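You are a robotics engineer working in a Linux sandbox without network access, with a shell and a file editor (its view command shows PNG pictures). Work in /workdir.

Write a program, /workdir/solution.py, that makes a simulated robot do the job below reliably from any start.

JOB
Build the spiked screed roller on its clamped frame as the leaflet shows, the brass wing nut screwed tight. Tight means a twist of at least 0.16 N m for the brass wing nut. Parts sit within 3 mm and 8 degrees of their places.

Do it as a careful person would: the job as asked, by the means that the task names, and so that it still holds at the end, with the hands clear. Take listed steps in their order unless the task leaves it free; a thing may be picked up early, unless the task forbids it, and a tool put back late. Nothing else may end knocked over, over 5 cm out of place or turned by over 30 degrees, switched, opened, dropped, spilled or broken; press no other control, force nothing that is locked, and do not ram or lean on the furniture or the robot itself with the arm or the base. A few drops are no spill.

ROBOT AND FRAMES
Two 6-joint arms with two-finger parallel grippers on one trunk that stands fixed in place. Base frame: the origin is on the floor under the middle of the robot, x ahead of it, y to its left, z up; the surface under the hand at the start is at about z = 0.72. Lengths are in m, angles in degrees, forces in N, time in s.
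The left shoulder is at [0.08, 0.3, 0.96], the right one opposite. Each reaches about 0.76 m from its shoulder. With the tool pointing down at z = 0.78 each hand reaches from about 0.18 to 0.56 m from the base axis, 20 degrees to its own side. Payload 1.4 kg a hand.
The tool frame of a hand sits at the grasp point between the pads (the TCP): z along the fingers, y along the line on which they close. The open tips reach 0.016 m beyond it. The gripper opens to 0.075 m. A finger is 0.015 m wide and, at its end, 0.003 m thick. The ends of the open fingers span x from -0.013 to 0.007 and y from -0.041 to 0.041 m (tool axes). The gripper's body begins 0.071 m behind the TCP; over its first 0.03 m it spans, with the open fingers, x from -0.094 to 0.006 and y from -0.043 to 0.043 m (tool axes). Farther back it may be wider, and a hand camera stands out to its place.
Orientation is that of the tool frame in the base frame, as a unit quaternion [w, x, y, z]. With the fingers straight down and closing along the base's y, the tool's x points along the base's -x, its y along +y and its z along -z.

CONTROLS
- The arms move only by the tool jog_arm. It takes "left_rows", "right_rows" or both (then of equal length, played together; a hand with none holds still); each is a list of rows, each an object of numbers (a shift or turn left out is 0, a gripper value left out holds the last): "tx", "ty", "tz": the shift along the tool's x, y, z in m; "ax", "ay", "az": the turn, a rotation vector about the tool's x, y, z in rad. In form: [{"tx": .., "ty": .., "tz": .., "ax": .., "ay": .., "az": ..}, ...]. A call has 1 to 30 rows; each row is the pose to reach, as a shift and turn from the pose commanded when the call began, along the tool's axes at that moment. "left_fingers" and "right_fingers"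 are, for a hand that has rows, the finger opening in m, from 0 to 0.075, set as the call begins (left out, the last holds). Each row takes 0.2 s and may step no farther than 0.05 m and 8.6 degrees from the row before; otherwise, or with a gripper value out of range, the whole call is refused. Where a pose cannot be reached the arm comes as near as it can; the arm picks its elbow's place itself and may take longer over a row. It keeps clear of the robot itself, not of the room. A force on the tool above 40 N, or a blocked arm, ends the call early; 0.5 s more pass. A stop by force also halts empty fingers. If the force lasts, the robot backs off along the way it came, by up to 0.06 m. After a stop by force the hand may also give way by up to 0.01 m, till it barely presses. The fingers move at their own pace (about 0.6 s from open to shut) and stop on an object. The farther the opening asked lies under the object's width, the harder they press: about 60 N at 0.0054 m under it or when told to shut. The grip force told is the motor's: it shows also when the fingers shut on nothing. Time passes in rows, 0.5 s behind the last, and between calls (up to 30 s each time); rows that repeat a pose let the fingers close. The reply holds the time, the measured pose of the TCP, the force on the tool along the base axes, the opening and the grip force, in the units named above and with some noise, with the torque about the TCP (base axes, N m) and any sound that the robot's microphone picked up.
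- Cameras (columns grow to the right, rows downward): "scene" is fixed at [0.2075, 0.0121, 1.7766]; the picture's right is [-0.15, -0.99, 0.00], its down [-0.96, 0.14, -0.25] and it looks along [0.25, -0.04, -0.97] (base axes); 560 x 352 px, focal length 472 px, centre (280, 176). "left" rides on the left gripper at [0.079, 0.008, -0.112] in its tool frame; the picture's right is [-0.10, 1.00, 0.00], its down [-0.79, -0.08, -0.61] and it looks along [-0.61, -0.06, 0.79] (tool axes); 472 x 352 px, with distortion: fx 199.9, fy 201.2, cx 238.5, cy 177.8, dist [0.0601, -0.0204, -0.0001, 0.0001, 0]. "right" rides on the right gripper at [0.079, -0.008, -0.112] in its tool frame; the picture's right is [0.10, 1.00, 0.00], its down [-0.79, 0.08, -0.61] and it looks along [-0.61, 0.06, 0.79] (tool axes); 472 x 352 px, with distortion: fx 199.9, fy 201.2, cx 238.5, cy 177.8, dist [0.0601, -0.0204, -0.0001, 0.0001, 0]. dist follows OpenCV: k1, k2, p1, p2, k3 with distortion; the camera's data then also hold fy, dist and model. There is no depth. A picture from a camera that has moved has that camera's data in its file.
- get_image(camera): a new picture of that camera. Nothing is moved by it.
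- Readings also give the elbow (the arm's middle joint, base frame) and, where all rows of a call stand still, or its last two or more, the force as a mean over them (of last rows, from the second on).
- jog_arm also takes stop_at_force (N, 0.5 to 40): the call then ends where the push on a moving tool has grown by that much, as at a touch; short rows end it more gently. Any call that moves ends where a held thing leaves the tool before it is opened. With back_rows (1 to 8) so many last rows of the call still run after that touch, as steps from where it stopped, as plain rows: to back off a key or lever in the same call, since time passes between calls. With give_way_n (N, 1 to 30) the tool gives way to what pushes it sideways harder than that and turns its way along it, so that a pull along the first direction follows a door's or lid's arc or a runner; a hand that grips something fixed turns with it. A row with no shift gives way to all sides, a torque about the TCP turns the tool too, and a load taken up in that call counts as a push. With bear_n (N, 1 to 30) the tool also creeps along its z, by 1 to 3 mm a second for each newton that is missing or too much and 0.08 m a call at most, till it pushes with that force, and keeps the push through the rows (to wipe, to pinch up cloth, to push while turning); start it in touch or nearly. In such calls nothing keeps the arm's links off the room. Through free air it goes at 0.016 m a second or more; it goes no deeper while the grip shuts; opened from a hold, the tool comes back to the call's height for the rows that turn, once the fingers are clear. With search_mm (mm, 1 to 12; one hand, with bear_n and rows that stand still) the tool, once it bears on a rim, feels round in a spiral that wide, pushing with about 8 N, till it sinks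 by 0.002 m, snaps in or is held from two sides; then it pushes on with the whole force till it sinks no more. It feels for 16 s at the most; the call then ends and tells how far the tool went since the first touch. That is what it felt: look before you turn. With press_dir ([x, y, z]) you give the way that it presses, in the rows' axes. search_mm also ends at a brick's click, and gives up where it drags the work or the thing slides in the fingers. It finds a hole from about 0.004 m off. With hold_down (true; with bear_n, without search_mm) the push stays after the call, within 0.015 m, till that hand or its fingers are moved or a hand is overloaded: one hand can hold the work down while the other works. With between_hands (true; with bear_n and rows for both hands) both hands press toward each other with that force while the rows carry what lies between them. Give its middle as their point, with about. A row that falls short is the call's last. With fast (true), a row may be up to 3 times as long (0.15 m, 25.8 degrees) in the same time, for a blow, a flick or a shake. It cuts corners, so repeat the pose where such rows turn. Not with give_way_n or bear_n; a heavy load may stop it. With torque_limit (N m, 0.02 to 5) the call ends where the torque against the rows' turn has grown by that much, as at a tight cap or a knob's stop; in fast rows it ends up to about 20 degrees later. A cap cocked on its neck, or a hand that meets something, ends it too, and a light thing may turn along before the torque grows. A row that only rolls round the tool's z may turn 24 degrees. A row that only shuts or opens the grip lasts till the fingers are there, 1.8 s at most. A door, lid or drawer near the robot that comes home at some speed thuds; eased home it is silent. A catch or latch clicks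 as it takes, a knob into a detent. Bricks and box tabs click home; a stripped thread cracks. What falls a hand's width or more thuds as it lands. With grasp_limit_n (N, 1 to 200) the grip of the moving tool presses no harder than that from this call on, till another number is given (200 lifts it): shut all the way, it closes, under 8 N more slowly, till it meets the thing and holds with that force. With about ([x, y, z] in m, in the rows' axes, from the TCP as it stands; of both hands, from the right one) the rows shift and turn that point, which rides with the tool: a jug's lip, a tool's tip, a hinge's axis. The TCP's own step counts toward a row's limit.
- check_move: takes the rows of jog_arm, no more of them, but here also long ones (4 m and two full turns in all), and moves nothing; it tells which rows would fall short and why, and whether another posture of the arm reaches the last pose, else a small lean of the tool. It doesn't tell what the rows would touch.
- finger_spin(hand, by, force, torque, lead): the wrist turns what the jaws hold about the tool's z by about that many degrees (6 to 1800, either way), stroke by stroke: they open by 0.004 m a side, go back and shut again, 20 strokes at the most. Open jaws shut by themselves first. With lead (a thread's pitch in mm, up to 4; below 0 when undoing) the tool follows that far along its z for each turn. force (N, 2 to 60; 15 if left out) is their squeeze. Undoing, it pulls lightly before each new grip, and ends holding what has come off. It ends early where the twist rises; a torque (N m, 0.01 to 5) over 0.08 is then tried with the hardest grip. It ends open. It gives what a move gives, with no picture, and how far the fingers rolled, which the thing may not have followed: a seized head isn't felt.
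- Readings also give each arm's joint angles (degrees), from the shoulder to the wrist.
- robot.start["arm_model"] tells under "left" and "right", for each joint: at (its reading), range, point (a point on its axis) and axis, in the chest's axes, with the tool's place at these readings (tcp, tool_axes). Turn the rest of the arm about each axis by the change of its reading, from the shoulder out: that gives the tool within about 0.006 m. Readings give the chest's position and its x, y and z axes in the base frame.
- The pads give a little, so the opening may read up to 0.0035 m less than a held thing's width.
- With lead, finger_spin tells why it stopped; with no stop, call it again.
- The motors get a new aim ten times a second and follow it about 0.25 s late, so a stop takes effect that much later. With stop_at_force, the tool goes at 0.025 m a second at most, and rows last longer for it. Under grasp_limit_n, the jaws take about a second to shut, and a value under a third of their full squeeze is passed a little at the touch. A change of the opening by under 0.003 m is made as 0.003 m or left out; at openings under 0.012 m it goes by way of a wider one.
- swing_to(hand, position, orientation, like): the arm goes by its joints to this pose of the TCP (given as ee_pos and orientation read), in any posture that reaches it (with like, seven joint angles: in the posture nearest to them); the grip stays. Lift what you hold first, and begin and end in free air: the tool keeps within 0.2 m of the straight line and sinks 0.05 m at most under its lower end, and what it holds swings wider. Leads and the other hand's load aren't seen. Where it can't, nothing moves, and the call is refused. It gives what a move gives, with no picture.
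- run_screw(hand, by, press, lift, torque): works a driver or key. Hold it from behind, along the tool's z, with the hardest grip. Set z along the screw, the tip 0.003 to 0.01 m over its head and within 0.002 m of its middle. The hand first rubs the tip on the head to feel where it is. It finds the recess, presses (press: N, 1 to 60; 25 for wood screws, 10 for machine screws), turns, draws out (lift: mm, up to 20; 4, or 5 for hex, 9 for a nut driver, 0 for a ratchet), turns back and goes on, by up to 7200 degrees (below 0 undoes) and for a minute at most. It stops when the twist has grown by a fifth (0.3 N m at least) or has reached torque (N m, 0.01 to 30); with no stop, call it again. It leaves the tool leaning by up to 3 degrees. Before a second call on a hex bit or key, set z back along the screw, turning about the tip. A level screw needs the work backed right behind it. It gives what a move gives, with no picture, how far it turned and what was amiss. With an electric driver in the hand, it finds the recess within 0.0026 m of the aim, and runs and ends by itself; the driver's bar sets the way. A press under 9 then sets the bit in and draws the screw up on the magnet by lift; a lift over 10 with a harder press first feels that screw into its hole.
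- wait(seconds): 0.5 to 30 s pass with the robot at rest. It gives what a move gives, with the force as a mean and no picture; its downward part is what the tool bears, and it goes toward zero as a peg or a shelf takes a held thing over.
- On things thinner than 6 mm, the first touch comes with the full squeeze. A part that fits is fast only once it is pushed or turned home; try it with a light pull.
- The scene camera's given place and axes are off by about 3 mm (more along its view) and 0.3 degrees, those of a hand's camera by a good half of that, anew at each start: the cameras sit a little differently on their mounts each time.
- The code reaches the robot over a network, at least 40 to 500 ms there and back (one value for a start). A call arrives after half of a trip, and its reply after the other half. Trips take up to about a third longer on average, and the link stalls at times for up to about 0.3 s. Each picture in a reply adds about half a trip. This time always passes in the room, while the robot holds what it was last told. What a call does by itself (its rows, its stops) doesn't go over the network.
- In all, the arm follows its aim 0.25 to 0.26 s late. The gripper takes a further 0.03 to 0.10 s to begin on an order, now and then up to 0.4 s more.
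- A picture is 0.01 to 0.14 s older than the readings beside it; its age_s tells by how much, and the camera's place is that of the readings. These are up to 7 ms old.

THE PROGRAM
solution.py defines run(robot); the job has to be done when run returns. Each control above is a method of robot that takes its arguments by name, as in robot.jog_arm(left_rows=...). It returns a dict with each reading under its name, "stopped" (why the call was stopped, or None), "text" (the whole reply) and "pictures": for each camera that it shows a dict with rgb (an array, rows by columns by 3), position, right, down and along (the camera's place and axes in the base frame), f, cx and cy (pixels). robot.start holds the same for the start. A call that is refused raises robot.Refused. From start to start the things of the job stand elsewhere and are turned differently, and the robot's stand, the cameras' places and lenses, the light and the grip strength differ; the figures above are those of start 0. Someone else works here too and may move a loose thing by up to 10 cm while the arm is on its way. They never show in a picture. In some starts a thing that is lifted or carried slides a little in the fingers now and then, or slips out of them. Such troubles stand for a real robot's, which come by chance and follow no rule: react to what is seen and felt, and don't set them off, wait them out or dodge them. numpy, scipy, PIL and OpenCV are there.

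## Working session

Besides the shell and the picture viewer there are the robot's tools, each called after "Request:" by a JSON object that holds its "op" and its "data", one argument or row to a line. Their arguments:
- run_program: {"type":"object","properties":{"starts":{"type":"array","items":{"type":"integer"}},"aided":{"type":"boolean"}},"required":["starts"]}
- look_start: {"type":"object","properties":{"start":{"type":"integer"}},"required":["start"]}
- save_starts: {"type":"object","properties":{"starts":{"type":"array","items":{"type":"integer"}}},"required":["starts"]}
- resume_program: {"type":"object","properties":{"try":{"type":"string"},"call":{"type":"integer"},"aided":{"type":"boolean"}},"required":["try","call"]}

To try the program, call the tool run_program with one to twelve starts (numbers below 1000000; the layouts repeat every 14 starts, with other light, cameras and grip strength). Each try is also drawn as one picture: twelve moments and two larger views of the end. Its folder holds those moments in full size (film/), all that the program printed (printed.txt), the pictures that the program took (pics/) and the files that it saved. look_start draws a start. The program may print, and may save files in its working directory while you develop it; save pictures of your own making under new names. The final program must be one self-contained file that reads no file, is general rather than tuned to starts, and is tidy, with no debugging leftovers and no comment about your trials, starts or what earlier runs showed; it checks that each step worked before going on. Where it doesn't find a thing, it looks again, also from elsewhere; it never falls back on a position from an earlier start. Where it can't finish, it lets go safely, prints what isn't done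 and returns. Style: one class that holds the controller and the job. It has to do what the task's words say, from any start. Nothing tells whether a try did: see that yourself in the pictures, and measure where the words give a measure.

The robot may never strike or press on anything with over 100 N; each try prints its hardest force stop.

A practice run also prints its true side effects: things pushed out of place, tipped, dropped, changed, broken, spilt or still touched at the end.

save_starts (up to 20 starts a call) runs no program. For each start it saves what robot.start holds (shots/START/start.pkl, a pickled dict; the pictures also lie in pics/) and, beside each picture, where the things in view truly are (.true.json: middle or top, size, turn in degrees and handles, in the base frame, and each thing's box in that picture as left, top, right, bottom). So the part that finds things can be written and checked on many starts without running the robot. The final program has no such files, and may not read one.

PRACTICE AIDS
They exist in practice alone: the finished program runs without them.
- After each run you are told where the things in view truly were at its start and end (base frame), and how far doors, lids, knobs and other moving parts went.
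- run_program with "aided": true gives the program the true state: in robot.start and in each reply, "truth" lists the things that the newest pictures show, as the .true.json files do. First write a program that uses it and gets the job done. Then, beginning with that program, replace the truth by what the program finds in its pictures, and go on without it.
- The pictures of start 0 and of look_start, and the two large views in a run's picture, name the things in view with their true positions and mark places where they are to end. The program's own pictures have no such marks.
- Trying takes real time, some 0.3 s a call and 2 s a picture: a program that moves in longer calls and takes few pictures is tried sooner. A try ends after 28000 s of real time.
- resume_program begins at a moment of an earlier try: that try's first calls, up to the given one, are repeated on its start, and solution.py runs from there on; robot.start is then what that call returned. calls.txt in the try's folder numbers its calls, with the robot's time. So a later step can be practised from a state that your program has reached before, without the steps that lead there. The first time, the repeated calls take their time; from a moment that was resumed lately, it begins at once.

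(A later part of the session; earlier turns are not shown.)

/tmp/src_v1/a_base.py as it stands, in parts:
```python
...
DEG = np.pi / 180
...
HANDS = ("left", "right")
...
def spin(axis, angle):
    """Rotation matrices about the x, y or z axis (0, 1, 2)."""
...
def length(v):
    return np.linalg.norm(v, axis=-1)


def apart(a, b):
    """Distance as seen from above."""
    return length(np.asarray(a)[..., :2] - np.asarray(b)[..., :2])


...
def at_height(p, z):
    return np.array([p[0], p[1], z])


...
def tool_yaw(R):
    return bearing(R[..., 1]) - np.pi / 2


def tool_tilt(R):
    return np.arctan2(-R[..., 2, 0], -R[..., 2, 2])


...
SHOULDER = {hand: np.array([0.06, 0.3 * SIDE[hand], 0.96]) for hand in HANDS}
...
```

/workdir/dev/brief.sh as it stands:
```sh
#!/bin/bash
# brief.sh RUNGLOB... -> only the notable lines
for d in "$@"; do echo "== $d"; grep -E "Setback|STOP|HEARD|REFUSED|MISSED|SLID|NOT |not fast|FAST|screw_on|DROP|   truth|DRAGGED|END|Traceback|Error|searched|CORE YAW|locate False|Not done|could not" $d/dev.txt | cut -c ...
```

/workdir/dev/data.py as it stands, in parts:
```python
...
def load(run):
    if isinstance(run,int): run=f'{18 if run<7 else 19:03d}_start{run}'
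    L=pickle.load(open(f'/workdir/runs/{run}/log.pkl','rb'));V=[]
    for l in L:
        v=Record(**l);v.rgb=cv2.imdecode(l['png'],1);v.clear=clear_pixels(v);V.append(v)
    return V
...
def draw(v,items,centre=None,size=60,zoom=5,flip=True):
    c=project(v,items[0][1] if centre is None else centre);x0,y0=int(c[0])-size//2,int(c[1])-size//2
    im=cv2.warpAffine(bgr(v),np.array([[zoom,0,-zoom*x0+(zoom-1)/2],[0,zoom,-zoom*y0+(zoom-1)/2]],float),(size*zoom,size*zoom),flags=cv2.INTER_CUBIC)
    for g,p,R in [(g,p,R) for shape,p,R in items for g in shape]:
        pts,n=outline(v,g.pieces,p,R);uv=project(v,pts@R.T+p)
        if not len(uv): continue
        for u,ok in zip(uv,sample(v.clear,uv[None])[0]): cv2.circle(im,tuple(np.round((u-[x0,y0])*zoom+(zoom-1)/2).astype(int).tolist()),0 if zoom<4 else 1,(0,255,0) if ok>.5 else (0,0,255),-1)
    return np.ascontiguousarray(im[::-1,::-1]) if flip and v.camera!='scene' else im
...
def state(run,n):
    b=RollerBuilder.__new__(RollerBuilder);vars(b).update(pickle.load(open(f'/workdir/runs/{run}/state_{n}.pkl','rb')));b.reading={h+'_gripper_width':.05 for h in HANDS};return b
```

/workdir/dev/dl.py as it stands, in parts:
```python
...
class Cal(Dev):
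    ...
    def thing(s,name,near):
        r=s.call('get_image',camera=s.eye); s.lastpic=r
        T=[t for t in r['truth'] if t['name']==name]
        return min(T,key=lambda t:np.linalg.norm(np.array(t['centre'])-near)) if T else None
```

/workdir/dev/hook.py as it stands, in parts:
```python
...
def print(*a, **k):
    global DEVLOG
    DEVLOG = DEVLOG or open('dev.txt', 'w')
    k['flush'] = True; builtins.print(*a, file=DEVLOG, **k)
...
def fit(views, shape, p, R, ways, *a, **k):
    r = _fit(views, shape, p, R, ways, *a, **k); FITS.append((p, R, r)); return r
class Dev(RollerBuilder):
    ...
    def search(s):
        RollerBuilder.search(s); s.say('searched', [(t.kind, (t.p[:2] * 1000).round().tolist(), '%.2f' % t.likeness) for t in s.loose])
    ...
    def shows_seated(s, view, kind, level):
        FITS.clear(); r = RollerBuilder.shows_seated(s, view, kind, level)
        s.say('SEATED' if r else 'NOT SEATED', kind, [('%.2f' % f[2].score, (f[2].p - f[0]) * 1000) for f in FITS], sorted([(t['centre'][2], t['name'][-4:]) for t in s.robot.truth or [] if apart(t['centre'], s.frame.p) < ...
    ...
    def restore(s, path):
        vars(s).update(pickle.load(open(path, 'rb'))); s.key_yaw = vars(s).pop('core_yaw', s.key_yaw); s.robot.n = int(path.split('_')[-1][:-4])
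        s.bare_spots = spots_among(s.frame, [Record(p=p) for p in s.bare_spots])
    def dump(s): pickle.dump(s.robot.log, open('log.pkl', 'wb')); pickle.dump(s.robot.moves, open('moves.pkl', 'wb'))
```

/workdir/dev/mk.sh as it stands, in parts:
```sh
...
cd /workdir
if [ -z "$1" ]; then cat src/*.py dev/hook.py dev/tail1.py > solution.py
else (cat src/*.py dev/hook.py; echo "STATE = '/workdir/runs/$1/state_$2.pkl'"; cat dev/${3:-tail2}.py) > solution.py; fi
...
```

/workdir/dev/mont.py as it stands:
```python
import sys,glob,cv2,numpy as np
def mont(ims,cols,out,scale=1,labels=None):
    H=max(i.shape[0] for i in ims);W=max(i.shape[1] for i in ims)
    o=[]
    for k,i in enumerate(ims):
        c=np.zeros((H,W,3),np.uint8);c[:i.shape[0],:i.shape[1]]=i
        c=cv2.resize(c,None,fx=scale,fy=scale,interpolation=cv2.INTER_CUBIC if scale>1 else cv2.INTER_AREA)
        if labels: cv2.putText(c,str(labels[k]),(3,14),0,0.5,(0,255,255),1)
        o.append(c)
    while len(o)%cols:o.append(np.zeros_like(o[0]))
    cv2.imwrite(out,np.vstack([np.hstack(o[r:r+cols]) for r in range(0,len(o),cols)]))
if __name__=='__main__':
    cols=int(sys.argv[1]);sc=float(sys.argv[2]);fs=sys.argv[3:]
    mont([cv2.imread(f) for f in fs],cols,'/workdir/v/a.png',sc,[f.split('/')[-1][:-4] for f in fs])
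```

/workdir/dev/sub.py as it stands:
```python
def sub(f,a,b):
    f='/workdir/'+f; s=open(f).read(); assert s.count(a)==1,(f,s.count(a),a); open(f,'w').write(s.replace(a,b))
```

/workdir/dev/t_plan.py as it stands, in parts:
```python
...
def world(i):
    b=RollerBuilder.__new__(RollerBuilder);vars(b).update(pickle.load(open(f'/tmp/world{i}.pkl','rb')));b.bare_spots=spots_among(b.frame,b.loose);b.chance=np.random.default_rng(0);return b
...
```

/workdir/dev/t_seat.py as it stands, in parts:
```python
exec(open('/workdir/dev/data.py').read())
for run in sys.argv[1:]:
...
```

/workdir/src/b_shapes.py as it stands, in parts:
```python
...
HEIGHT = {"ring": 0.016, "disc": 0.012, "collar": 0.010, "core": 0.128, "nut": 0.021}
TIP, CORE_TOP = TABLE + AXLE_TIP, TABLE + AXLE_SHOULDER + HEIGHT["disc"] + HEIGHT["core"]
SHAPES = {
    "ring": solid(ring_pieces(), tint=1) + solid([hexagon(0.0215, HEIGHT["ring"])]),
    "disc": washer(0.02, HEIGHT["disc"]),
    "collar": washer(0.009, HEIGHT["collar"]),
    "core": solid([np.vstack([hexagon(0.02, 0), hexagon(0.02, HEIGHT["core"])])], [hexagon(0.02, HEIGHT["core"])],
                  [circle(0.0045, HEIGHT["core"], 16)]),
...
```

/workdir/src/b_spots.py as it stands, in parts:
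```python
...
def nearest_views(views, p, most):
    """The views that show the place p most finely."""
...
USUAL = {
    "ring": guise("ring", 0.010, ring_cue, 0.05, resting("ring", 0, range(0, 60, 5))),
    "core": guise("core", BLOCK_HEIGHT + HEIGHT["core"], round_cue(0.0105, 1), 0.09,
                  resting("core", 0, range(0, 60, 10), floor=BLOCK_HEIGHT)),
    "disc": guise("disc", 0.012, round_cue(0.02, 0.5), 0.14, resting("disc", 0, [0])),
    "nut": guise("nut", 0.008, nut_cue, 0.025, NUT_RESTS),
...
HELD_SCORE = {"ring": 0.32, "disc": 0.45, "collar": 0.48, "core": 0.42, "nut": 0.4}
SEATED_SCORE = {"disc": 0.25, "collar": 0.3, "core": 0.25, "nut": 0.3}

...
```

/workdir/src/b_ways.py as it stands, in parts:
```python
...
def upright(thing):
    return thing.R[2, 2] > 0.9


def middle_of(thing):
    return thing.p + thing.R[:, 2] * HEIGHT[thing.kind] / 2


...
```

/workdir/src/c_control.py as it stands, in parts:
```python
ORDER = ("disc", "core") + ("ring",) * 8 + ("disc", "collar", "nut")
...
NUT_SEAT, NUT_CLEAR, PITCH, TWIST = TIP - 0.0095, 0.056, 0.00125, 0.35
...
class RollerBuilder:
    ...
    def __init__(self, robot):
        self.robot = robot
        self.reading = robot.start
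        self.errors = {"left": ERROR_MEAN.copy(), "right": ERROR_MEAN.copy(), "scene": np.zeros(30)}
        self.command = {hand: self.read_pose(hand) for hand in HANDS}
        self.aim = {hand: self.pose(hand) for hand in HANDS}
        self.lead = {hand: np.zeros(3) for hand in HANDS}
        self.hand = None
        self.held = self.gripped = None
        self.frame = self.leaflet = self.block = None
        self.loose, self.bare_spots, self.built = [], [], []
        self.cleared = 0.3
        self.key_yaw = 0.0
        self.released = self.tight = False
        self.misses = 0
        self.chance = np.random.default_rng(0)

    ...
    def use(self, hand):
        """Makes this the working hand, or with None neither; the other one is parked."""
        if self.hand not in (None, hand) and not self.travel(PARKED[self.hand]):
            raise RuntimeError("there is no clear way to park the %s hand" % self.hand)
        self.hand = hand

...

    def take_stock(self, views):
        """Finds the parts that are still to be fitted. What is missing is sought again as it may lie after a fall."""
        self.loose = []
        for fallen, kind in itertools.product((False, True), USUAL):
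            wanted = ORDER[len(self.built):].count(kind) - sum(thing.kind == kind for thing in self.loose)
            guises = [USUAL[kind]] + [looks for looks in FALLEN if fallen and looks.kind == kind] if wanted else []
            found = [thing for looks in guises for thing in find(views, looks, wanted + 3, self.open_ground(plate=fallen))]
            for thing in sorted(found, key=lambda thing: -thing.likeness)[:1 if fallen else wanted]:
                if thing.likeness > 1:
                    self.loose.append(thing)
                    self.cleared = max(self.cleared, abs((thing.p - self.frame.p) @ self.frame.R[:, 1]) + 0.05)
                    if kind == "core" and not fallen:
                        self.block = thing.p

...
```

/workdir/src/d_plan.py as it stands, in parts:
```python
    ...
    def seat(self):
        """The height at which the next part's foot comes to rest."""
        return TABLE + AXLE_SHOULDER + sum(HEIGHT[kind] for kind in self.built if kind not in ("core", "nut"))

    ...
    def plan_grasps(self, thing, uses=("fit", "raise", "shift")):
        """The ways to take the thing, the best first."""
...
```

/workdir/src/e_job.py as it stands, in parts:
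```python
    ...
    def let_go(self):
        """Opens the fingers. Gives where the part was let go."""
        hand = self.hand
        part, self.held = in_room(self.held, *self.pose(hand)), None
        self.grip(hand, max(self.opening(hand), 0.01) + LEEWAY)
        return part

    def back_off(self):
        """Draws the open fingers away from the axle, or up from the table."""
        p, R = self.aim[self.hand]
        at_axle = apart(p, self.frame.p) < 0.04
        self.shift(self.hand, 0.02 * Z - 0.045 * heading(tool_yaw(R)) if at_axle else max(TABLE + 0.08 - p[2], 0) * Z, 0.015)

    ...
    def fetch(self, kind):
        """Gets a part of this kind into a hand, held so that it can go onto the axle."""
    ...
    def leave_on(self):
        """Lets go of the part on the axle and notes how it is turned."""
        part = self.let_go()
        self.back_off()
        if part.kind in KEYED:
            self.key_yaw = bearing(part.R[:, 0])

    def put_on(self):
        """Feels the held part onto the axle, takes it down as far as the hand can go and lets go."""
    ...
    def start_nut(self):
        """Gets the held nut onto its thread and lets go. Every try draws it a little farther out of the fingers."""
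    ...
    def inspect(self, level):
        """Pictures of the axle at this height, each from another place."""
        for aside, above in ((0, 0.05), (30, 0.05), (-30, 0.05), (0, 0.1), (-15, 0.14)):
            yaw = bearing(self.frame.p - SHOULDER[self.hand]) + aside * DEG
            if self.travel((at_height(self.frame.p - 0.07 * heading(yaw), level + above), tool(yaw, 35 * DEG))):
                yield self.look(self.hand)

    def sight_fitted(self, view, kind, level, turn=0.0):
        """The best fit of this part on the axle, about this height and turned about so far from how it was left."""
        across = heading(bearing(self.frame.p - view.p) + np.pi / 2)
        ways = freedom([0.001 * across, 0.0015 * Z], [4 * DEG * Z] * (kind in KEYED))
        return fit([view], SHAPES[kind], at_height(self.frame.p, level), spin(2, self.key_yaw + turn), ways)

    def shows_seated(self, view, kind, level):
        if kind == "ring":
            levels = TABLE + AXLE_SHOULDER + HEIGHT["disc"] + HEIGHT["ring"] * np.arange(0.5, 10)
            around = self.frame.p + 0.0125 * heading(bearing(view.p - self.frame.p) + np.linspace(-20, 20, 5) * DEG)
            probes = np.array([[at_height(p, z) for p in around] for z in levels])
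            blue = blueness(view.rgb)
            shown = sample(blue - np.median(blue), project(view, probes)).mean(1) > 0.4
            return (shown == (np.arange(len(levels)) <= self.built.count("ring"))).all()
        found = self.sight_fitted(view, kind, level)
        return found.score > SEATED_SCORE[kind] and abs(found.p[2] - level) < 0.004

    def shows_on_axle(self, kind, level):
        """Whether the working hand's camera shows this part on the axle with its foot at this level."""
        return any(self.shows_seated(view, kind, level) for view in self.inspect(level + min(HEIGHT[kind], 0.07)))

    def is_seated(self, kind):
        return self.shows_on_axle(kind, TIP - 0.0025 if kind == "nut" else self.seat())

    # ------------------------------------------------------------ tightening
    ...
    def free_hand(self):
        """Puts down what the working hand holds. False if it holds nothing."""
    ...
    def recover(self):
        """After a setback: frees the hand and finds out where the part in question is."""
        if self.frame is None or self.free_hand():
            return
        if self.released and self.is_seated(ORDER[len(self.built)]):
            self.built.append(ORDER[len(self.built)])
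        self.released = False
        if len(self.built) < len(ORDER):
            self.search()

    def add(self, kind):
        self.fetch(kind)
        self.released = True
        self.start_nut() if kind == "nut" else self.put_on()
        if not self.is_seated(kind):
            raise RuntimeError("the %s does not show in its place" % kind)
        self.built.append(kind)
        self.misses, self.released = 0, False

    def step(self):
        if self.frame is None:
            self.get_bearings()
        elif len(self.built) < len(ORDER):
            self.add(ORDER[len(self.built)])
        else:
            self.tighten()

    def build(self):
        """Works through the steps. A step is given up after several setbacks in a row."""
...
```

```bash
cd /workdir && cat > /tmp/e.py <<'EOF'
import sys; sys.path.insert(0,'/workdir/dev')
from sub import sub
sub('src/e_job.py', '''        """After a setback: frees the hand and finds out where the part in question is."""
        if self.frame is None or self.free_hand():
            return
        if self.released and self.is_seated(ORDER[len(self.built)]):
            self.built.append(ORDER[len(self.built)])
        self.released = False
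        if len(self.built) < len(ORDER):
            self.search()

    def add(self, kind):
        self.fetch(kind)
        self.released = True
        self.start_nut() if kind == "nut" else self.put_on()
        if not self.is_seated(kind):
            raise RuntimeError("the %s does not show in its place" % kind)
        self.built.append(kind)
        self.misses, self.released = 0, False
''', '''        """After a setback: frees the hand and finds out where the part in question is.

        It counts as on the axle if two of these hold: it was felt there, it shows there, it is not on the table.
        """
        if self.frame is None or self.free_hand():
            return
        if len(self.built) == len(ORDER):
            self.built, self.felt_on = self.built[:-1], True
        kind = ORDER[len(self.built)]
        signs = self.felt_on + self.is_seated(kind)
        if signs < 2:
            self.search()
            signs += self.lacking(kind) > 0
        self.built += [kind] * (signs >= 2)
        self.felt_on = False

    def add(self, kind):
        self.fetch(kind)
        if kind == "nut":
            self.start_nut()
        else:
            self.put_on()
        if not self.is_seated(kind):
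            raise RuntimeError("the %s does not show in its place" % kind)
        self.built.append(kind)
        self.misses, self.felt_on = 0, False
''')
sub('src/e_job.py', '''        part = self.let_go()
        self.back_off()
''', '''        part, self.felt_on = self.let_go(), True
        self.back_off()
''')
sub('src/e_job.py', '''        """Pictures of the axle at this height, each from another place."""
''', '''        """Pictures of the axle at this height, each from another place."""
        self.use(self.hand or min(HANDS, key=lambda hand: apart(SHOULDER[hand], self.frame.p)))
''')
sub('src/e_job.py', '''        return fit([view], SHAPES[kind], at_height(self.frame.p, level), spin(2, self.key_yaw + turn), ways)
''', '''        shape = SHAPES[kind][:1] if kind == "core" else SHAPES[kind]
        return fit([view], shape, at_height(self.frame.p, level), spin(2, self.key_yaw + turn), ways)
''')
sub('src/e_job.py', '''        return found.score > SEATED_SCORE[kind] and abs(found.p[2] - level) < 0.004

    def shows_on_axle(self, kind, level):
        """Whether the working hand's camera shows this part on the axle with its foot at this level."""
        return any(self.shows_seated(view, kind, level) for view in self.inspect(level + min(HEIGHT[kind], 0.07)))

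    def is_seated(self, kind):
        return self.shows_on_axle(kind, TIP - 0.0025 if kind == "nut" else self.seat())
''', '''        return found.score > SEATED_SCORE[kind] and abs(found.p[2] - level) < 0.004 and apart(found.p, self.frame.p) < 0.0033

    def shows_on_axle(self, kind, *levels):
        """Whether a hand's camera shows this part on the axle with its foot at one of these levels."""
        views = self.inspect(levels[0] + min(HEIGHT[kind], 0.07))
        return any(self.shows_seated(view, kind, level) for view in views for level in levels)

    def is_seated(self, kind):
        return self.shows_on_axle(kind, *((TIP - 0.0025, NUT_SEAT) if kind == "nut" else (self.seat(),)))
''')
sub('src/c_control.py', "self.released = self.tight = False", "self.felt_on = self.tight = False")
sub('src/c_control.py', '''    def take_stock(self, views):''', '''    def lacking(self, kind):
        """How many of the parts of this kind that are still to be fitted have not been found."""
        return ORDER[len(self.built):].count(kind) - sum(thing.kind == kind for thing in self.loose)

    def take_stock(self, views):''')
sub('src/c_control.py', '''            wanted = ORDER[len(self.built):].count(kind) - sum(thing.kind == kind for thing in self.loose)
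''', '''            wanted = self.lacking(kind)
''')
sub('src/b_spots.py', '''SEATED_SCORE = {"disc": 0.25, "collar": 0.3, "core": 0.25, "nut": 0.3}''', '''SEATED_SCORE = {"disc": 0.25, "collar": 0.3, "core": 0.28, "nut": 0.3}''')
sub('dev/hook.py', "s.key_yaw = vars(s).pop('core_yaw', s.key_yaw);", "s.felt_on = vars(s).get('felt_on', False);")
EOF
python /tmp/e.py; grep -n "released" src/*.py
grep -E "DROP|   truth" runs/052_start2[89]/dev.txt | cut -c1-420 | sed -e 's/array//g' | grep -v "truth ring"
```

```text
runs/052_start28/dev.txt:[100 120s] DROP disc [394.7 -87.2 969.8]
runs/052_start28/dev.txt:[203 204s]    truth disc {(0.397, -0.089, 0.742): 0, (0.433, -0.184, 0.726): 0} found [(([ 428.5, -181.8,  726. ]), np.True_, 3.7, 0.69), (([ 481.3, -140.9,  740. ]), np.False_, 1.5, 0.26)]
runs/052_start28/dev.txt:[245 273s] DROP core [ 484.1 -177.2  818. ]
runs/052_start28/dev.txt:[367 405s] DROP ring [364.  237.3 831.1]
runs/052_start29/dev.txt:[97 116s] DROP disc [ 349.8 -232.6  889.3]
runs/052_start29/dev.txt:[194 200s]    truth disc {(0.347, -0.232, 0.726): 0, (0.42, -0.287, 0.726): 0} found [(([ 348.3, -230.1,  726. ]), np.True_, 3.2, 0.62), (([ 421.2, -285.2,  726. ]), np.True_, 2.9, 0.62)]
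runs/052_start29/dev.txt:[238 271s] DROP core [ 492.7 -191.7  844. ]
runs/052_start29/dev.txt:[353 396s] DROP ring [ 408.4 -191.3  902.2]
```

```bash
cd /workdir && cat > dev/t_search.py <<'EOF'
exec(open('/workdir/dev/data.py').read())
import time
run,n,nb=sys.argv[1],int(sys.argv[2]),int(sys.argv[3])
b=state(run,n);b.built=list(ORDER[:nb])
V=[v for v in load(run) if v.n>n and v.tag in('search','survey')];k=[i for i,v in enumerate(V) if v.tag=='search']+[len(V)];V=V[:k[1]]
t=time.time();b.take_stock(V);print(len(V),'views %.0f s'%(time.time()-t))
NAME = dict(ring='spike ring', disc='end disc', collar='steel collar', core='six-sided core', nut='brass wing nut')
for kind in USUAL:
    T={tuple(t['centre']):(t['tilt'],t['yaw']) for v in V for t in v.truth or [] if t['name'].endswith(NAME[kind]) and apart(t['centre'],b.frame.p)>.012}
    for th in b.loose:
        if th.kind==kind:
            c=min(T,key=lambda c:length(c-middle_of(th)),default=None)
            print(kind,'like %.1f score %.2f'%(th.likeness,th.score),'up' if upright(th) else 'lying',c,c and T.pop(c),c and (middle_of(th)-c)*1000)
    if T: print(kind,'NOT FOUND',T)
pickle.dump(vars(b),open('/tmp/world.pkl','wb'))
if sys.argv[4:]:
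    th=[t for t in b.loose if t.kind==sys.argv[4]][-1]
    ims=[draw(v,[(SHAPES[th.kind],th.p,th.R)],middle_of(th),150,2) for v in nearest_views(V,middle_of(th),4)];cv2.imwrite('v/a.png',np.hstack(ims))
    for g in b.plan_grasps(th)[:3]: print(g.use,g.hand,'cost %.1f yaw %.0f tilt %.0f'%(g.cost,tool_yaw(g.R)/DEG,tool_tilt(g.R)/DEG))
EOF
python dev/t_search.py 052_start28 247 1 core; python dev/t_search.py 052_start29 240 1 core
```

```text
29 views 46 s
ring like 5.6 score 0.41 up (0.443, 0.186, 0.728) (0, -119.0) [-5.24  0.62  0.  ]
ring like 5.5 score 0.39 up (0.539, 0.131, 0.728) (0, -2.0) [-5.13  1.5   0.  ]
ring like 5.4 score 0.43 up (0.308, -0.086, 0.728) (0, 174.0) [-3.32  0.9   0.  ]
ring like 5.1 score 0.38 up (0.439, 0.061, 0.728) (0, -27.0) [-4.73  0.09  0.  ]
ring like 4.8 score 0.35 up (0.645, 0.155, 0.728) (0, -83.0) [-5.74  1.47  0.  ]
ring like 4.7 score 0.36 up (0.33, 0.232, 0.728) (0, 45.0) [-4.54  0.82  0.  ]
ring like 4.7 score 0.34 up (0.633, 0.009, 0.728) (0, 121.0) [-6.24  1.89  0.  ]
ring NOT FOUND {(0.394, -0.1, 0.728): (0, -7.0)}
core like 5.2 score 0.56 lying (0.462, -0.283, 0.73) (90, -8.0) [-3.58  2.81  1.55]
disc like 2.1 score 0.36 lying (0.397, -0.089, 0.742) (0, 44.0) [  60.59 -148.26   -2.  ]
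nut like 6.8 score 0.57 lying (0.434, -0.378, 0.728) (90, 26.0) [-3.72  2.17  0.  ]
collar like 6.5 score 0.70 up (0.424, -0.308, 0.725) (0, -45.0) [-3.01  2.37  0.  ]
fit right cost 5.0 yaw -96 tilt -20
fit right cost 5.1 yaw -96 tilt -25
fit right cost 5.6 yaw -96 tilt -10
27 views 35 s
ring like 4.7 score 0.37 up (0.542, 0.157, 0.728) (0, -94.0) [0.94 1.43 0.  ]
ring like 4.6 score 0.39 up (0.405, 0.155, 0.728) (0, -117.0) [0.22 0.79 0.  ]
ring like 4.6 score 0.38 up (0.293, 0.177, 0.728) (0, 63.0) [1.04 0.02 0.  ]
ring like 4.6 score 0.41 up (0.478, 0.058, 0.728) (0, -106.0) [1.3  0.51 0.  ]
ring like 4.6 score 0.39 up (0.286, 0.062, 0.728) (0, 154.0) [0.94 0.96 0.  ]
ring like 3.6 score 0.34 up (0.368, -0.032, 0.728) (0, 18.0) [1.4  0.54 0.  ]
ring like 3.2 score 0.33 up (0.498, -0.273, 0.728) (0, 73.0) [2.03 1.06 0.  ]
ring like 3.2 score 0.28 up (0.56, -0.032, 0.728) (0, -152.0) [ 0.83 -0.05  0.  ]
core like 2.1 score 0.41 lying (0.402, -0.189, 0.73) (90, -94.0) [ 0.48 -0.61  1.55]
disc like 3.6 score 0.64 up (0.42, -0.287, 0.726) (0, -127.0) [1.76 0.94 0.  ]
nut like 5.1 score 0.54 lying (0.261, -0.163, 0.728) (90, 22.0) [2.63 0.42 0.  ]
collar like 3.8 score 0.49 up (0.318, -0.147, 0.725) (0, 157.0) [2.19 0.15 0.  ]
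fit right cost 2.9 yaw -4 tilt -10
fit right cost 4.7 yaw -4 tilt -20
fit right cost 5.3 yaw -4 tilt -25
```

```bash
cd /workdir && sed -i 's/^DROPS = .*/DROPS = (1, 7, 10, 11, 12)/' dev/tail5.py && cat src/*.py dev/hook.py dev/tail5.py > solution.py && python -m py_compile solution.py
```

```text
(no output)
```

Request:
{"op": "run_program", "data": {
  "starts": [29,40],
  "aided": true
}}

```text
start 29: the program ran to its end; ended at 1694 s after 1326 calls; force stops 0; side effects: none; picture: runs/053_start29/film.png
truly, at the start (base frame, m): six-sided core middle [0.526, -0.189, 0.798], turned -88.0 degrees; spike ring middle [0.405, 0.155, 0.728], turned -117.0 degrees; spike ring middle [0.293, 0.177, 0.728], turned 63.0 degrees; spike ring middle [0.56, -0.032, 0.728], turned -152.0 degrees; spike ring middle [0.368, -0.032, 0.728], turned 18.0 degrees; spike ring middle [0.478, 0.058, 0.728], turned -106.0 degrees; spike ring middle [0.286, 0.062, 0.728], turned 154.0 degrees; spike ring middle [0.498, -0.273, 0.728], turned 73.0 degrees; spike ring middle [0.542, 0.157, 0.728], turned -94.0 degrees; end disc middle [0.338, -0.38, 0.726], turned 70.0 degrees; end disc middle [0.42, -0.287, 0.726], turned -127.0 degrees; steel collar middle [0.318, -0.147, 0.725], turned 157.0 degrees; brass wing nut middle [0.261, -0.163, 0.728], turned 22.0 degrees; square walnut block middle [0.363, 0.292, 0.73], turned -91.0 degrees; short walnut block middle [0.433, 0.275, 0.73], turned -89.0 degrees; long walnut block middle [0.363, 0.395, 0.73], turned -89.0 degrees
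truly, at the end (base frame, m): spike ring middle [0.408, -0.1, 0.829], turned -120.0 degrees; spike ring middle [0.408, -0.1, 0.861], turned 120.0 degrees; spike ring middle [0.408, -0.1, 0.893], turned -121.0 degrees; spike ring middle [0.408, -0.1, 0.877], turned 0.0 degrees; spike ring middle [0.407, -0.1, 0.782], turned -120.0 degrees; spike ring middle [0.407, -0.1, 0.814], turned 120.0 degrees; spike ring middle [0.407, -0.1, 0.798], turned 60.0 degrees; spike ring middle [0.408, -0.1, 0.845], turned -120.0 degrees; end disc middle [0.408, -0.1, 0.768], turned 157.0 degrees; end disc middle [0.408, -0.1, 0.908], turned -45.0 degrees; brass wing nut middle [0.408, -0.1, 0.936], turned 50.0 degrees; blue mailer left front ear middle [0.265, -0.643, 0.721], turned to -0.0 degrees (shut 90.0, open 0.0); long walnut block middle [0.293, 0.395, 0.73], turned -90.0 degrees; blue mailer left inner wall middle [0.346, -0.564, 0.721], turned to -0.0 degrees (shut 90.0, open 0.0); blue mailer left wall top middle [0.346, -0.597, 0.721], turned to -0.0 degrees (shut 90.0, open 0.0); parquet frame middle [0.392, 0.6, 0.736], turned -90.0 degrees
truly, parts that move: blue mailer left inner wall turns from 90 (shut) to 0 (open) degrees: -0 at the start, -0 to -0 on the way, -0 at the end; blue mailer left outer wall turns from 90 (shut) to 0 (open) degrees: -0 at the start, -0 to -0 on the way, -0 at the end; blue mailer left front ear turns from 90 (shut) to 0 (open) degrees: -0 at the start, -0 to -0 on the way, -0 at the end; blue mailer left wall top turns from 90 (shut) to 0 (open) degrees: -0 at the start, -0 to -0 on the way, -0 at the end; blue mailer front wall turns from 90 (shut) to 0 (open) degrees: 0 at the start, 0 to 0 on the way, 0 at the end

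start 40: the program ran to its end; ended at 711 s after 562 calls; force stops 0; side effects: none; picture: runs/053_start40/film.png
truly, at the start (base frame, m): six-sided core middle [0.409, -0.333, 0.798], turned -142.0 degrees; spike ring middle [0.276, -0.126, 0.728], turned -67.0 degrees; spike ring middle [0.501, 0.037, 0.728], turned -25.0 degrees; spike ring middle [0.532, 0.138, 0.728], turned -85.0 degrees; spike ring middle [0.46, 0.207, 0.728], turned 7.0 degrees; spike ring middle [0.689, -0.011, 0.728], turned 147.0 degrees; spike ring middle [0.626, -0.156, 0.728], turned -40.0 degrees; spike ring middle [0.408, -0.021, 0.728], turned 17.0 degrees; end disc middle [0.356, -0.26, 0.726], turned -155.0 degrees; end disc middle [0.227, -0.209, 0.726], turned 45.0 degrees; steel collar middle [0.172, -0.146, 0.725], turned -42.0 degrees; brass wing nut middle [0.522, -0.294, 0.728], turned -92.0 degrees; peg block middle [0.409, -0.333, 0.74], turned -142.0 degrees; short walnut block middle [0.578, 0.235, 0.73], turned -136.0 degrees; roller leaflet middle [0.62, -0.393, 0.853], turned -135.0 degrees; oak sample middle [0.207, -0.455, 0.728], turned -48.0 degrees
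truly, at the end (base frame, m): six-sided core middle [0.385, -0.203, 0.73], turned -19.0 degrees; spike ring middle [0.273, -0.124, 0.728], turned -67.0 degrees; spike ring middle [0.501, 0.037, 0.728], turned -25.0 degrees; spike ring middle [0.301, 0.01, 0.728], turned 7.0 degrees; spike ring middle [0.532, 0.138, 0.728], turned -85.0 degrees; spike ring middle [0.46, 0.207, 0.728], turned 7.0 degrees; spike ring middle [0.689, -0.011, 0.728], turned 147.0 degrees; spike ring middle [0.626, -0.156, 0.728], turned -40.0 degrees; spike ring middle [0.408, -0.021, 0.728], turned 17.0 degrees; end disc middle [0.395, -0.112, 0.768], turned -86.0 degrees; end disc middle [0.227, -0.209, 0.726], turned 45.0 degrees; steel collar middle [0.172, -0.146, 0.725], turned -42.0 degrees; brass wing nut middle [0.522, -0.294, 0.728], turned -92.0 degrees; walnut sample middle [0.161, -0.515, 0.728], turned -47.0 degrees; oak sample middle [0.207, -0.455, 0.728], turned -48.0 degrees; blue mailer left lid wing middle [0.076, -0.572, 0.721], turned to 0.0 degrees (shut 90.0, open 0.0)
truly, parts that move: blue mailer left lid wing turns from 90 (shut) to 0 (open) degrees: 0 at the start, 0 to 0 on the way, 0 at the end
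```

```bash
cd /workdir; W=250 dev/brief.sh runs/053_* | grep -v -E "searched|NOT SEATED" | sed -e 's/array//g'; sed -n '/DROP core/,$p' runs/053_start40/dev.txt | cut -c1-200 | grep -v -E "searched|checkpoint" | head -70
```

```text
== runs/053_start29
[131 170s] DROP core [ 494.7 -191.1  843.3]
Setback: a move was stopped: dropped
[225 250s]    truth core {(0.401, -0.212, 0.73): 90} found [(([ 401.7, -210.2,  731.5]), np.False_, 3.0, 0.46)]
[241 300s] SLID ['0.16', '0.21'] change [-0.3 -0.7  2.6] [0.  1.  0.6] vs truth [ 0.6 -1.9  1.9] tilt 1/179 dyaw -30
[283 386s] NOT ON *-3 *-3 *-3 to 0.8994 of 0.8367 in 3 calls
[296 420s] NOT ON *-2 *-2 *-3 to 0.8994 of 0.8370 in 3 calls
[307 451s] NOT ON *-2 *-2 *-2 to 0.9000 of 0.8375 in 3 calls
[311 455s] CORE YAW changed by 26 -1.7373059179186754
[461 697s] DROP ring [290.5 147.3 796.2]
Setback: a move was stopped: dropped
[561 783s]    truth ring {(0.266, 0.148, 0.728): 0, (0.56, -0.032, 0.728): 0, (0.368, -0.032, 0.728): 0} found [(([561. , -30.4, 728. ]), np.True_, 3.6, 0.33), (([369.1, -30.9, 728. ]), np.True_, 2.8, 0.27)]
[570 806s] MISSED close look 0.01 [-0.  -0.9 -0.4] widths [0.071] lead [0. 0. 0.]
[573 812s] locate False score 0.03/0.48 moved [ 38.7 -47.4   0. ] vs truth [2. 3. 0.] tilt 0/0 dyaw -1
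[665 930s] DROP disc [ 402.6 -261.1  797.5]
Setback: a move was stopped: dropped
[759 1012s]    truth disc {(0.388, -0.259, 0.726): 0} found [(([ 390.2, -256.8,  726. ]), np.True_, 3.2, 0.63)]
[802 1074s] DROP collar [ 336.8 -137.6  918.3]
  HEARD 803 thud
Setback: a move was stopped: dropped
[902 1158s]    truth collar {(0.334, -0.139, 0.725): 0} found [(([ 335.5, -137.3,  725. ]), np.True_, 4.4, 0.54)]
Setback: the collar cannot be reached
[1029 1248s]    truth collar {(0.334, -0.139, 0.725): 0} found [(([ 335.3, -137.2,  725. ]), np.True_, 4.0, 0.52)]
[1111 1340s] DROP nut [ 344.7 -167.7  905.1]
  HEARD 1112 thud
Setback: a move was stopped: dropped
[1211 1425s]    truth nut {(0.341, -0.171, 0.73): 0} found [(([ 343. , -170.3,  730.5]), np.True_, 3.2, 0.44)]
[1256 1488s] screw_on True raked to [-0.2  1.2 -3.3] then [-0.7  0.2 -3.5] [960.8, 959.5, 961.4, 960.2] off 21 tilt 30 axle 0.23 at 0.7
  STOP 1315 jog_arm stopped in row 15 (right hand): the torque grew by the amount asked; the commanded pose is now the measured one
[1317 1684s] FAST idle 0.01 before 0.28 now 0.85 turned 0.3 w 0.0139 foot 0.9269
END built 13 tight True cpu 181
== runs/053_start40
[131 158s] DROP core [ 378.1 -337.1  818. ]
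  HEARD 132 thud
Setback: a move was stopped: dropped
[225 234s]    truth core {(0.321, -0.419, 0.73): 90} found [(([ 323. , -420.4,  731.5]), np.False_, 3.6, 0.56)]
[243 282s] SLID ['0.14', '0.27'] change [14.5 -2.3  0.7] [ 0.  -7.3  1.6] vs truth [ 4.6 -1.9 -0.4] tilt 7/179 dyaw -28
[246 284s] SLID ['0.16', '0.27'] change [14.4 -2.  -1.4] [ 0.2 -7.1  1.3] vs truth [ 5.1 -1.2 -1.8] tilt 1/171 dyaw -27
[251 294s] NOT ON t-11.9,42.9 t-16.9,17.6 to 0.9025 of 0.7740 in 2 calls
[256 298s] SLID ['0.16', '0.27'] change [14.4 -2.2 -1.5] [ 0.2 -7.2  1.2] vs truth [ 4.3 -2.1 -1.3] tilt 1/172 dyaw -27
[261 309s] NOT ON t-14.7,41.8 t-18.8,15.7 to 0.9056 of 0.7740 in 2 calls
[266 313s] SLID ['0.17', '0.27'] change [16.  -2.  -0.8] [ 0.2 -8.2  1.6] vs truth [ 3.9 -2.1 -1.2] tilt 1/172 dyaw -28
[272 324s] NOT ON t-17.3,39.8 t-22.5,11.8 to 0.9023 of 0.7740 in 2 calls
[277 328s] SLID ['0.17', '0.27'] change [13.4 -2.2 -1.3] [ 0.2 -6.2  1.6] vs truth [ 3.9 -2.5 -1. ] tilt 2/171 dyaw -27
[283 340s] NOT ON t-15.9,40.9 t-19.6,14.2 to 0.9001 of 0.7740 in 2 calls
[288 344s] SLID ['0.16', '0.28'] change [15.8 -2.4 -0.4] [ 0.2 -7.9  1.9] vs truth [ 4.6 -2.7 -0.6] tilt 1/173 dyaw -27
[293 355s] NOT ON t-15.8,37.4 t-19.0,8.7 to 0.9010 of 0.7740 in 2 calls
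[299 359s] SLID ['0.18', '0.28'] change [14.4 -2.3 -1.3] [ 0.3 -6.8  1.8] vs truth [ 5.7 -0.8 -1.4] tilt 2/171 dyaw -27
[304 370s] NOT ON t-12.3,40.3 t-14.2,13.5 to 0.8995 of 0.7740 in 2 calls
[309 374s] SLID ['0.18', '0.20'] change [-11.8  -1.4   4. ] [0.  7.2 0.3] vs truth [-6.9 -1.   1.8] tilt 14/172 dyaw -29
Setback: the core cannot be held over the axle
Setback: the core is not where it was
[418 492s]    truth core {(0.34, -0.192, 0.73): 90} found [(([ 339.9, -193. ,  731.5]), np.False_, 4.0, 0.49)]
[434 541s] SLID ['0.13', '0.29'] change [14.2 -2.6 -1.2] [ 0.  -8.5  1.4] vs truth [ 2.6 -2.4 -0.9] tilt 8/179 dyaw -28
[437 542s] SLID ['0.14', '0.22'] change [-9.  -1.2  3.5] [0.2 6.3 1. ] vs truth [-3.5  0.1  3.1] tilt 16/170 dyaw -28
[441 545s] SLID ['0.14', '0.27'] change [19.5 -2.2  2.9] [ -0.2 -11.5   1.6] vs truth [ 4.6 -2.   1.1] tilt 17/175 dyaw -28
Setback: the core cannot be held over the axle
  HEARD 449 thud
Setback: the core is not where it was
[554 671s]    truth core {(0.385, -0.203, 0.73): 90} found [(([ 385.9, -203.9,  731.5]), np.False_, 3.5, 0.48)]
Setback: the core is not where it was
Not done: fitting the core, fitting the ring, fitting the ring, fitting the ring, fitting the ring, fitting the ring, fitting the ring, fitting the ring, fitting the ring, fitting the disc, fitting the collar, fitting the nut, tightening the nut
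END built 1 tight False cpu 222
[131 158s] DROP core [ 378.1 -337.1  818. ]
  HEARD 132 thud
Setback: a move was stopped: dropped
[139 165s] NOT SEATED core [('0.18', array([ 2.5, -4. , -0.2]))] [(0.768, 'disc')]
[142 167s] NOT SEATED core [('-0.05', array([-0.8,  0.5,  2.3]))] [(0.768, 'disc')]
[145 170s] NOT SEATED core [('0.19', array([ 0.1, -6.1, -0.3]))] [(0.768, 'disc')]
[148 171s] NOT SEATED core [('0.26', array([-3.3,  5.5,  2.2]))] [(0.768, 'disc')]
[151 173s] NOT SEATED core [('0.23', array([ 1.3, -4.6, -1.7]))] [(0.768, 'disc')]
[225 234s]    truth core {(0.321, -0.419, 0.73): 90} found [(array([ 323. , -420.4,  731.5]), np.False_, 3.6, 0.56)]
[228 268s] approach core right fit yaw 29 tilt -10 cost 3.8 [ 378.9 -389.2  731.5]
[229 268s] locate True score 0.45/0.45 moved [-0.3  0.7  0. ] vs truth [ 0.8 -2.7  1.5] tilt 90/90 dyaw 29
[238 277s] picked close look 0.33 [ 0.3 -0.3  0. ] widths [0.022] lead [-1.2  1.   0.4]
[243 282s] SLID ['0.14', '0.27'] change [14.5 -2.3  0.7] [ 0.  -7.3  1.6] vs truth [ 4.6 -1.9 -0.4] tilt 7/179 dyaw -28
[246 284s] SLID ['0.16', '0.27'] change [14.4 -2.  -1.4] [ 0.2 -7.1  1.3] vs truth [ 5.1 -1.2 -1.8] tilt 1/171 dyaw -27
[249 292s] sweep core right [ -9.6  11.8 -22.3] yaw 59 off 29 tilt 73 axle 0.00 at 0.0
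[251 294s] NOT ON t-11.9,42.9 t-16.9,17.6 to 0.9025 of 0.7740 in 2 calls
[256 298s] SLID ['0.16', '0.27'] change [14.4 -2.2 -1.5] [ 0.2 -7.2  1.2] vs truth [ 4.3 -2.1 -1.3] tilt 1/172 dyaw -27
[259 307s] sweep core right [-10.9  10.7 -21. ] yaw 59 off 29 tilt 73 axle 0.00 at 0.0
[261 309s] NOT ON t-14.7,41.8 t-18.8,15.7 to 0.9056 of 0.7740 in 2 calls
[266 313s] SLID ['0.17', '0.27'] change [16.  -2.  -0.8] [ 0.2 -8.2  1.6] vs truth [ 3.9 -2.1 -1.2] tilt 1/172 dyaw -28
[270 322s] sweep core right [-12.5   8.7 -22.1] yaw 58 off 29 tilt 72 axle 0.00 at 0.0
[272 324s] NOT ON t-17.3,39.8 t-22.5,11.8 to 0.9023 of 0.7740 in 2 calls
[277 328s] SLID ['0.17', '0.27'] change [13.4 -2.2 -1.3] [ 0.2 -6.2  1.6] vs truth [ 3.9 -2.5 -1. ] tilt 2/171 dyaw -27
[281 338s] sweep core right [-11.4  10.7 -23.2] yaw 58 off 29 tilt 74 axle 0.00 at 0.0
[283 340s] NOT ON t-15.9,40.9 t-19.6,14.2 to 0.9001 of 0.7740 in 2 calls
[288 344s] SLID ['0.16', '0.28'] change [15.8 -2.4 -0.4] [ 0.2 -7.9  1.9] vs truth [ 4.6 -2.7 -0.6] tilt 1/173 dyaw -27
[291 352s] sweep core right [-10.9   9.5 -23. ] yaw 58 off 28 tilt 72 axle 0.00 at 0.0
[293 355s] NOT ON t-15.8,37.4 t-19.0,8.7 to 0.9010 of 0.7740 in 2 calls
[299 359s] SLID ['0.18', '0.28'] change [14.4 -2.3 -1.3] [ 0.3 -6.8  1.8] vs truth [ 5.7 -0.8 -1.4] tilt 2/171 dyaw -27
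[302 368s] sweep core right [-10.   11.7 -22.8] yaw 58 off 29 tilt 73 axle 0.00 at 0.0
[304 370s] NOT ON t-12.3,40.3 t-14.2,13.5 to 0.8995 of 0.7740 in 2 calls
[309 374s] SLID ['0.18', '0.20'] change [-11.8  -1.4   4. ] [0.  7.2 0.3] vs truth [-6.9 -1.   1.8] tilt 14/172 dyaw -29
Setback: the core cannot be held over the axle
[320 412s] set down core [ 301.3 -146.   720. ] upright
[323 416s] approach core right fit yaw -49 tilt 30 cost 0.4 [ 301.3 -146.   720. ]
[324 416s] locate None score 0.14/0.21 moved [0. 0. 0.] vs truth [-60.    0.5  54. ] tilt 0/90 dyaw -29
Setback: the core is not where it was
[329 422s] NOT SEATED core [('0.17', array([-2.6,  4.3,  1.7]))] [(0.768, 'disc')]
[332 423s] NOT SEATED core [('-0.09', array([ 0.3, -0.2,  0.6]))] [(0.768, 'disc')]
[335 426s] NOT SEATED core [('-0.05', array([-0. ,  1.3,  4. ]))] [(0.768, 'disc')]
[338 428s] NOT SEATED core [('0.23', array([-2.7,  4.4,  2.7]))] [(0.768, 'disc')]
[341 429s] NOT SEATED core [('0.22', array([ 1.3, -4.8,  0.8]))] [(0.768, 'disc')]
[418 492s]    truth core {(0.34, -0.192, 0.73): 90} found [(array([ 339.9, -193. ,  731.5]), np.False_, 4.0, 0.49)]
[421 526s] approach core right fit yaw -50 tilt -20 cost 2.2 [ 298.9 -143.9  731.5]
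[422 526s] locate True score 0.38/0.38 moved [-0.2  0.8  0. ] vs truth [0.5 0.4 1.5] tilt 90/90 dyaw -30
[429 534s] picked close look 0.23 [-0.9  0.1  0. ] widths [0.022] lead [-0.2  1.7 -1.4]
[434 541s] SLID ['0.13', '0.29'] change [14.2 -2.6 -1.2] [ 0.  -8.5  1.4] vs truth [ 2.6 -2.4 -0.9] tilt 8/179 dyaw -28
[437 542s] SLID ['0.14', '0.22'] change [-9.  -1.2  3.5] [0.2 6.3 1. ] vs truth [-3.5  0.1  3.1] tilt 16/170 dyaw -28
[441 545s] SLID ['0.14', '0.27'] change [19.5 -2.2  2.9] [ -0.2 -11.5   1.6] vs truth [ 4.6 -2.   1.1] tilt 17/175 dyaw -28
Setback: the core cannot be held over the axle
  HEARD 449 thud
[450 583s] set down core [ 330.7 -186.3  720. ] upright
[453 590s] approach core right fit yaw -65 tilt 45 cost 5.0 [ 330.7 -186.3  720. ]
[454 590s] locate None score 0.08/0.08 moved [0. 0. 0.] vs truth [-38.1 -42.1  54. ] tilt 0/90 dyaw -28
Setback: the core is not where it was
[459 595s] NOT SEATED core [('0.16', array([ 2.4, -4.1,  1.1]))] [(0.768, 'disc')]
[462 597s] NOT SEATED core [('-0.06', array([-0.9,  0.5,  0.2]))] [(0.768, 'disc')]
[465 600s] NOT SEATED core [('-0.05', array([-0. ,  2.2,  2.8]))] [(0.768, 'disc')]
[468 601s] NOT SEATED core [('0.24', array([-3.4,  5.7,  2.5]))] [(0.768, 'disc')]
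[471 603s] NOT SEATED core [('0.23', array([ 1.6, -5.6,  0.5]))] [(0.768, 'disc')]
[554 671s]    truth core {(0.385, -0.203, 0.73): 90} found [(array([ 385.9, -203.9,  731.5]), np.False_, 3.5, 0.48)]
[557 706s] approach core right shift yaw -19 tilt 45 cost 17.1 [ 325.4 -183.1  731.5]
[558 706s] locate None score 0.25/0.25 moved [0. 0. 0.] vs truth [ 1.2 -0.6  1.5] tilt 90/90 dyaw -30
Setback: the core is not where it was
Not done: fitting the core, fitting the ring, fitting the ring, fitting the ring, fitting the ring, fitting the ring, fitting the ring, fitting the ring, fitting the ring, fitting the disc, fitting th
END built 1 tight False cpu 222
```

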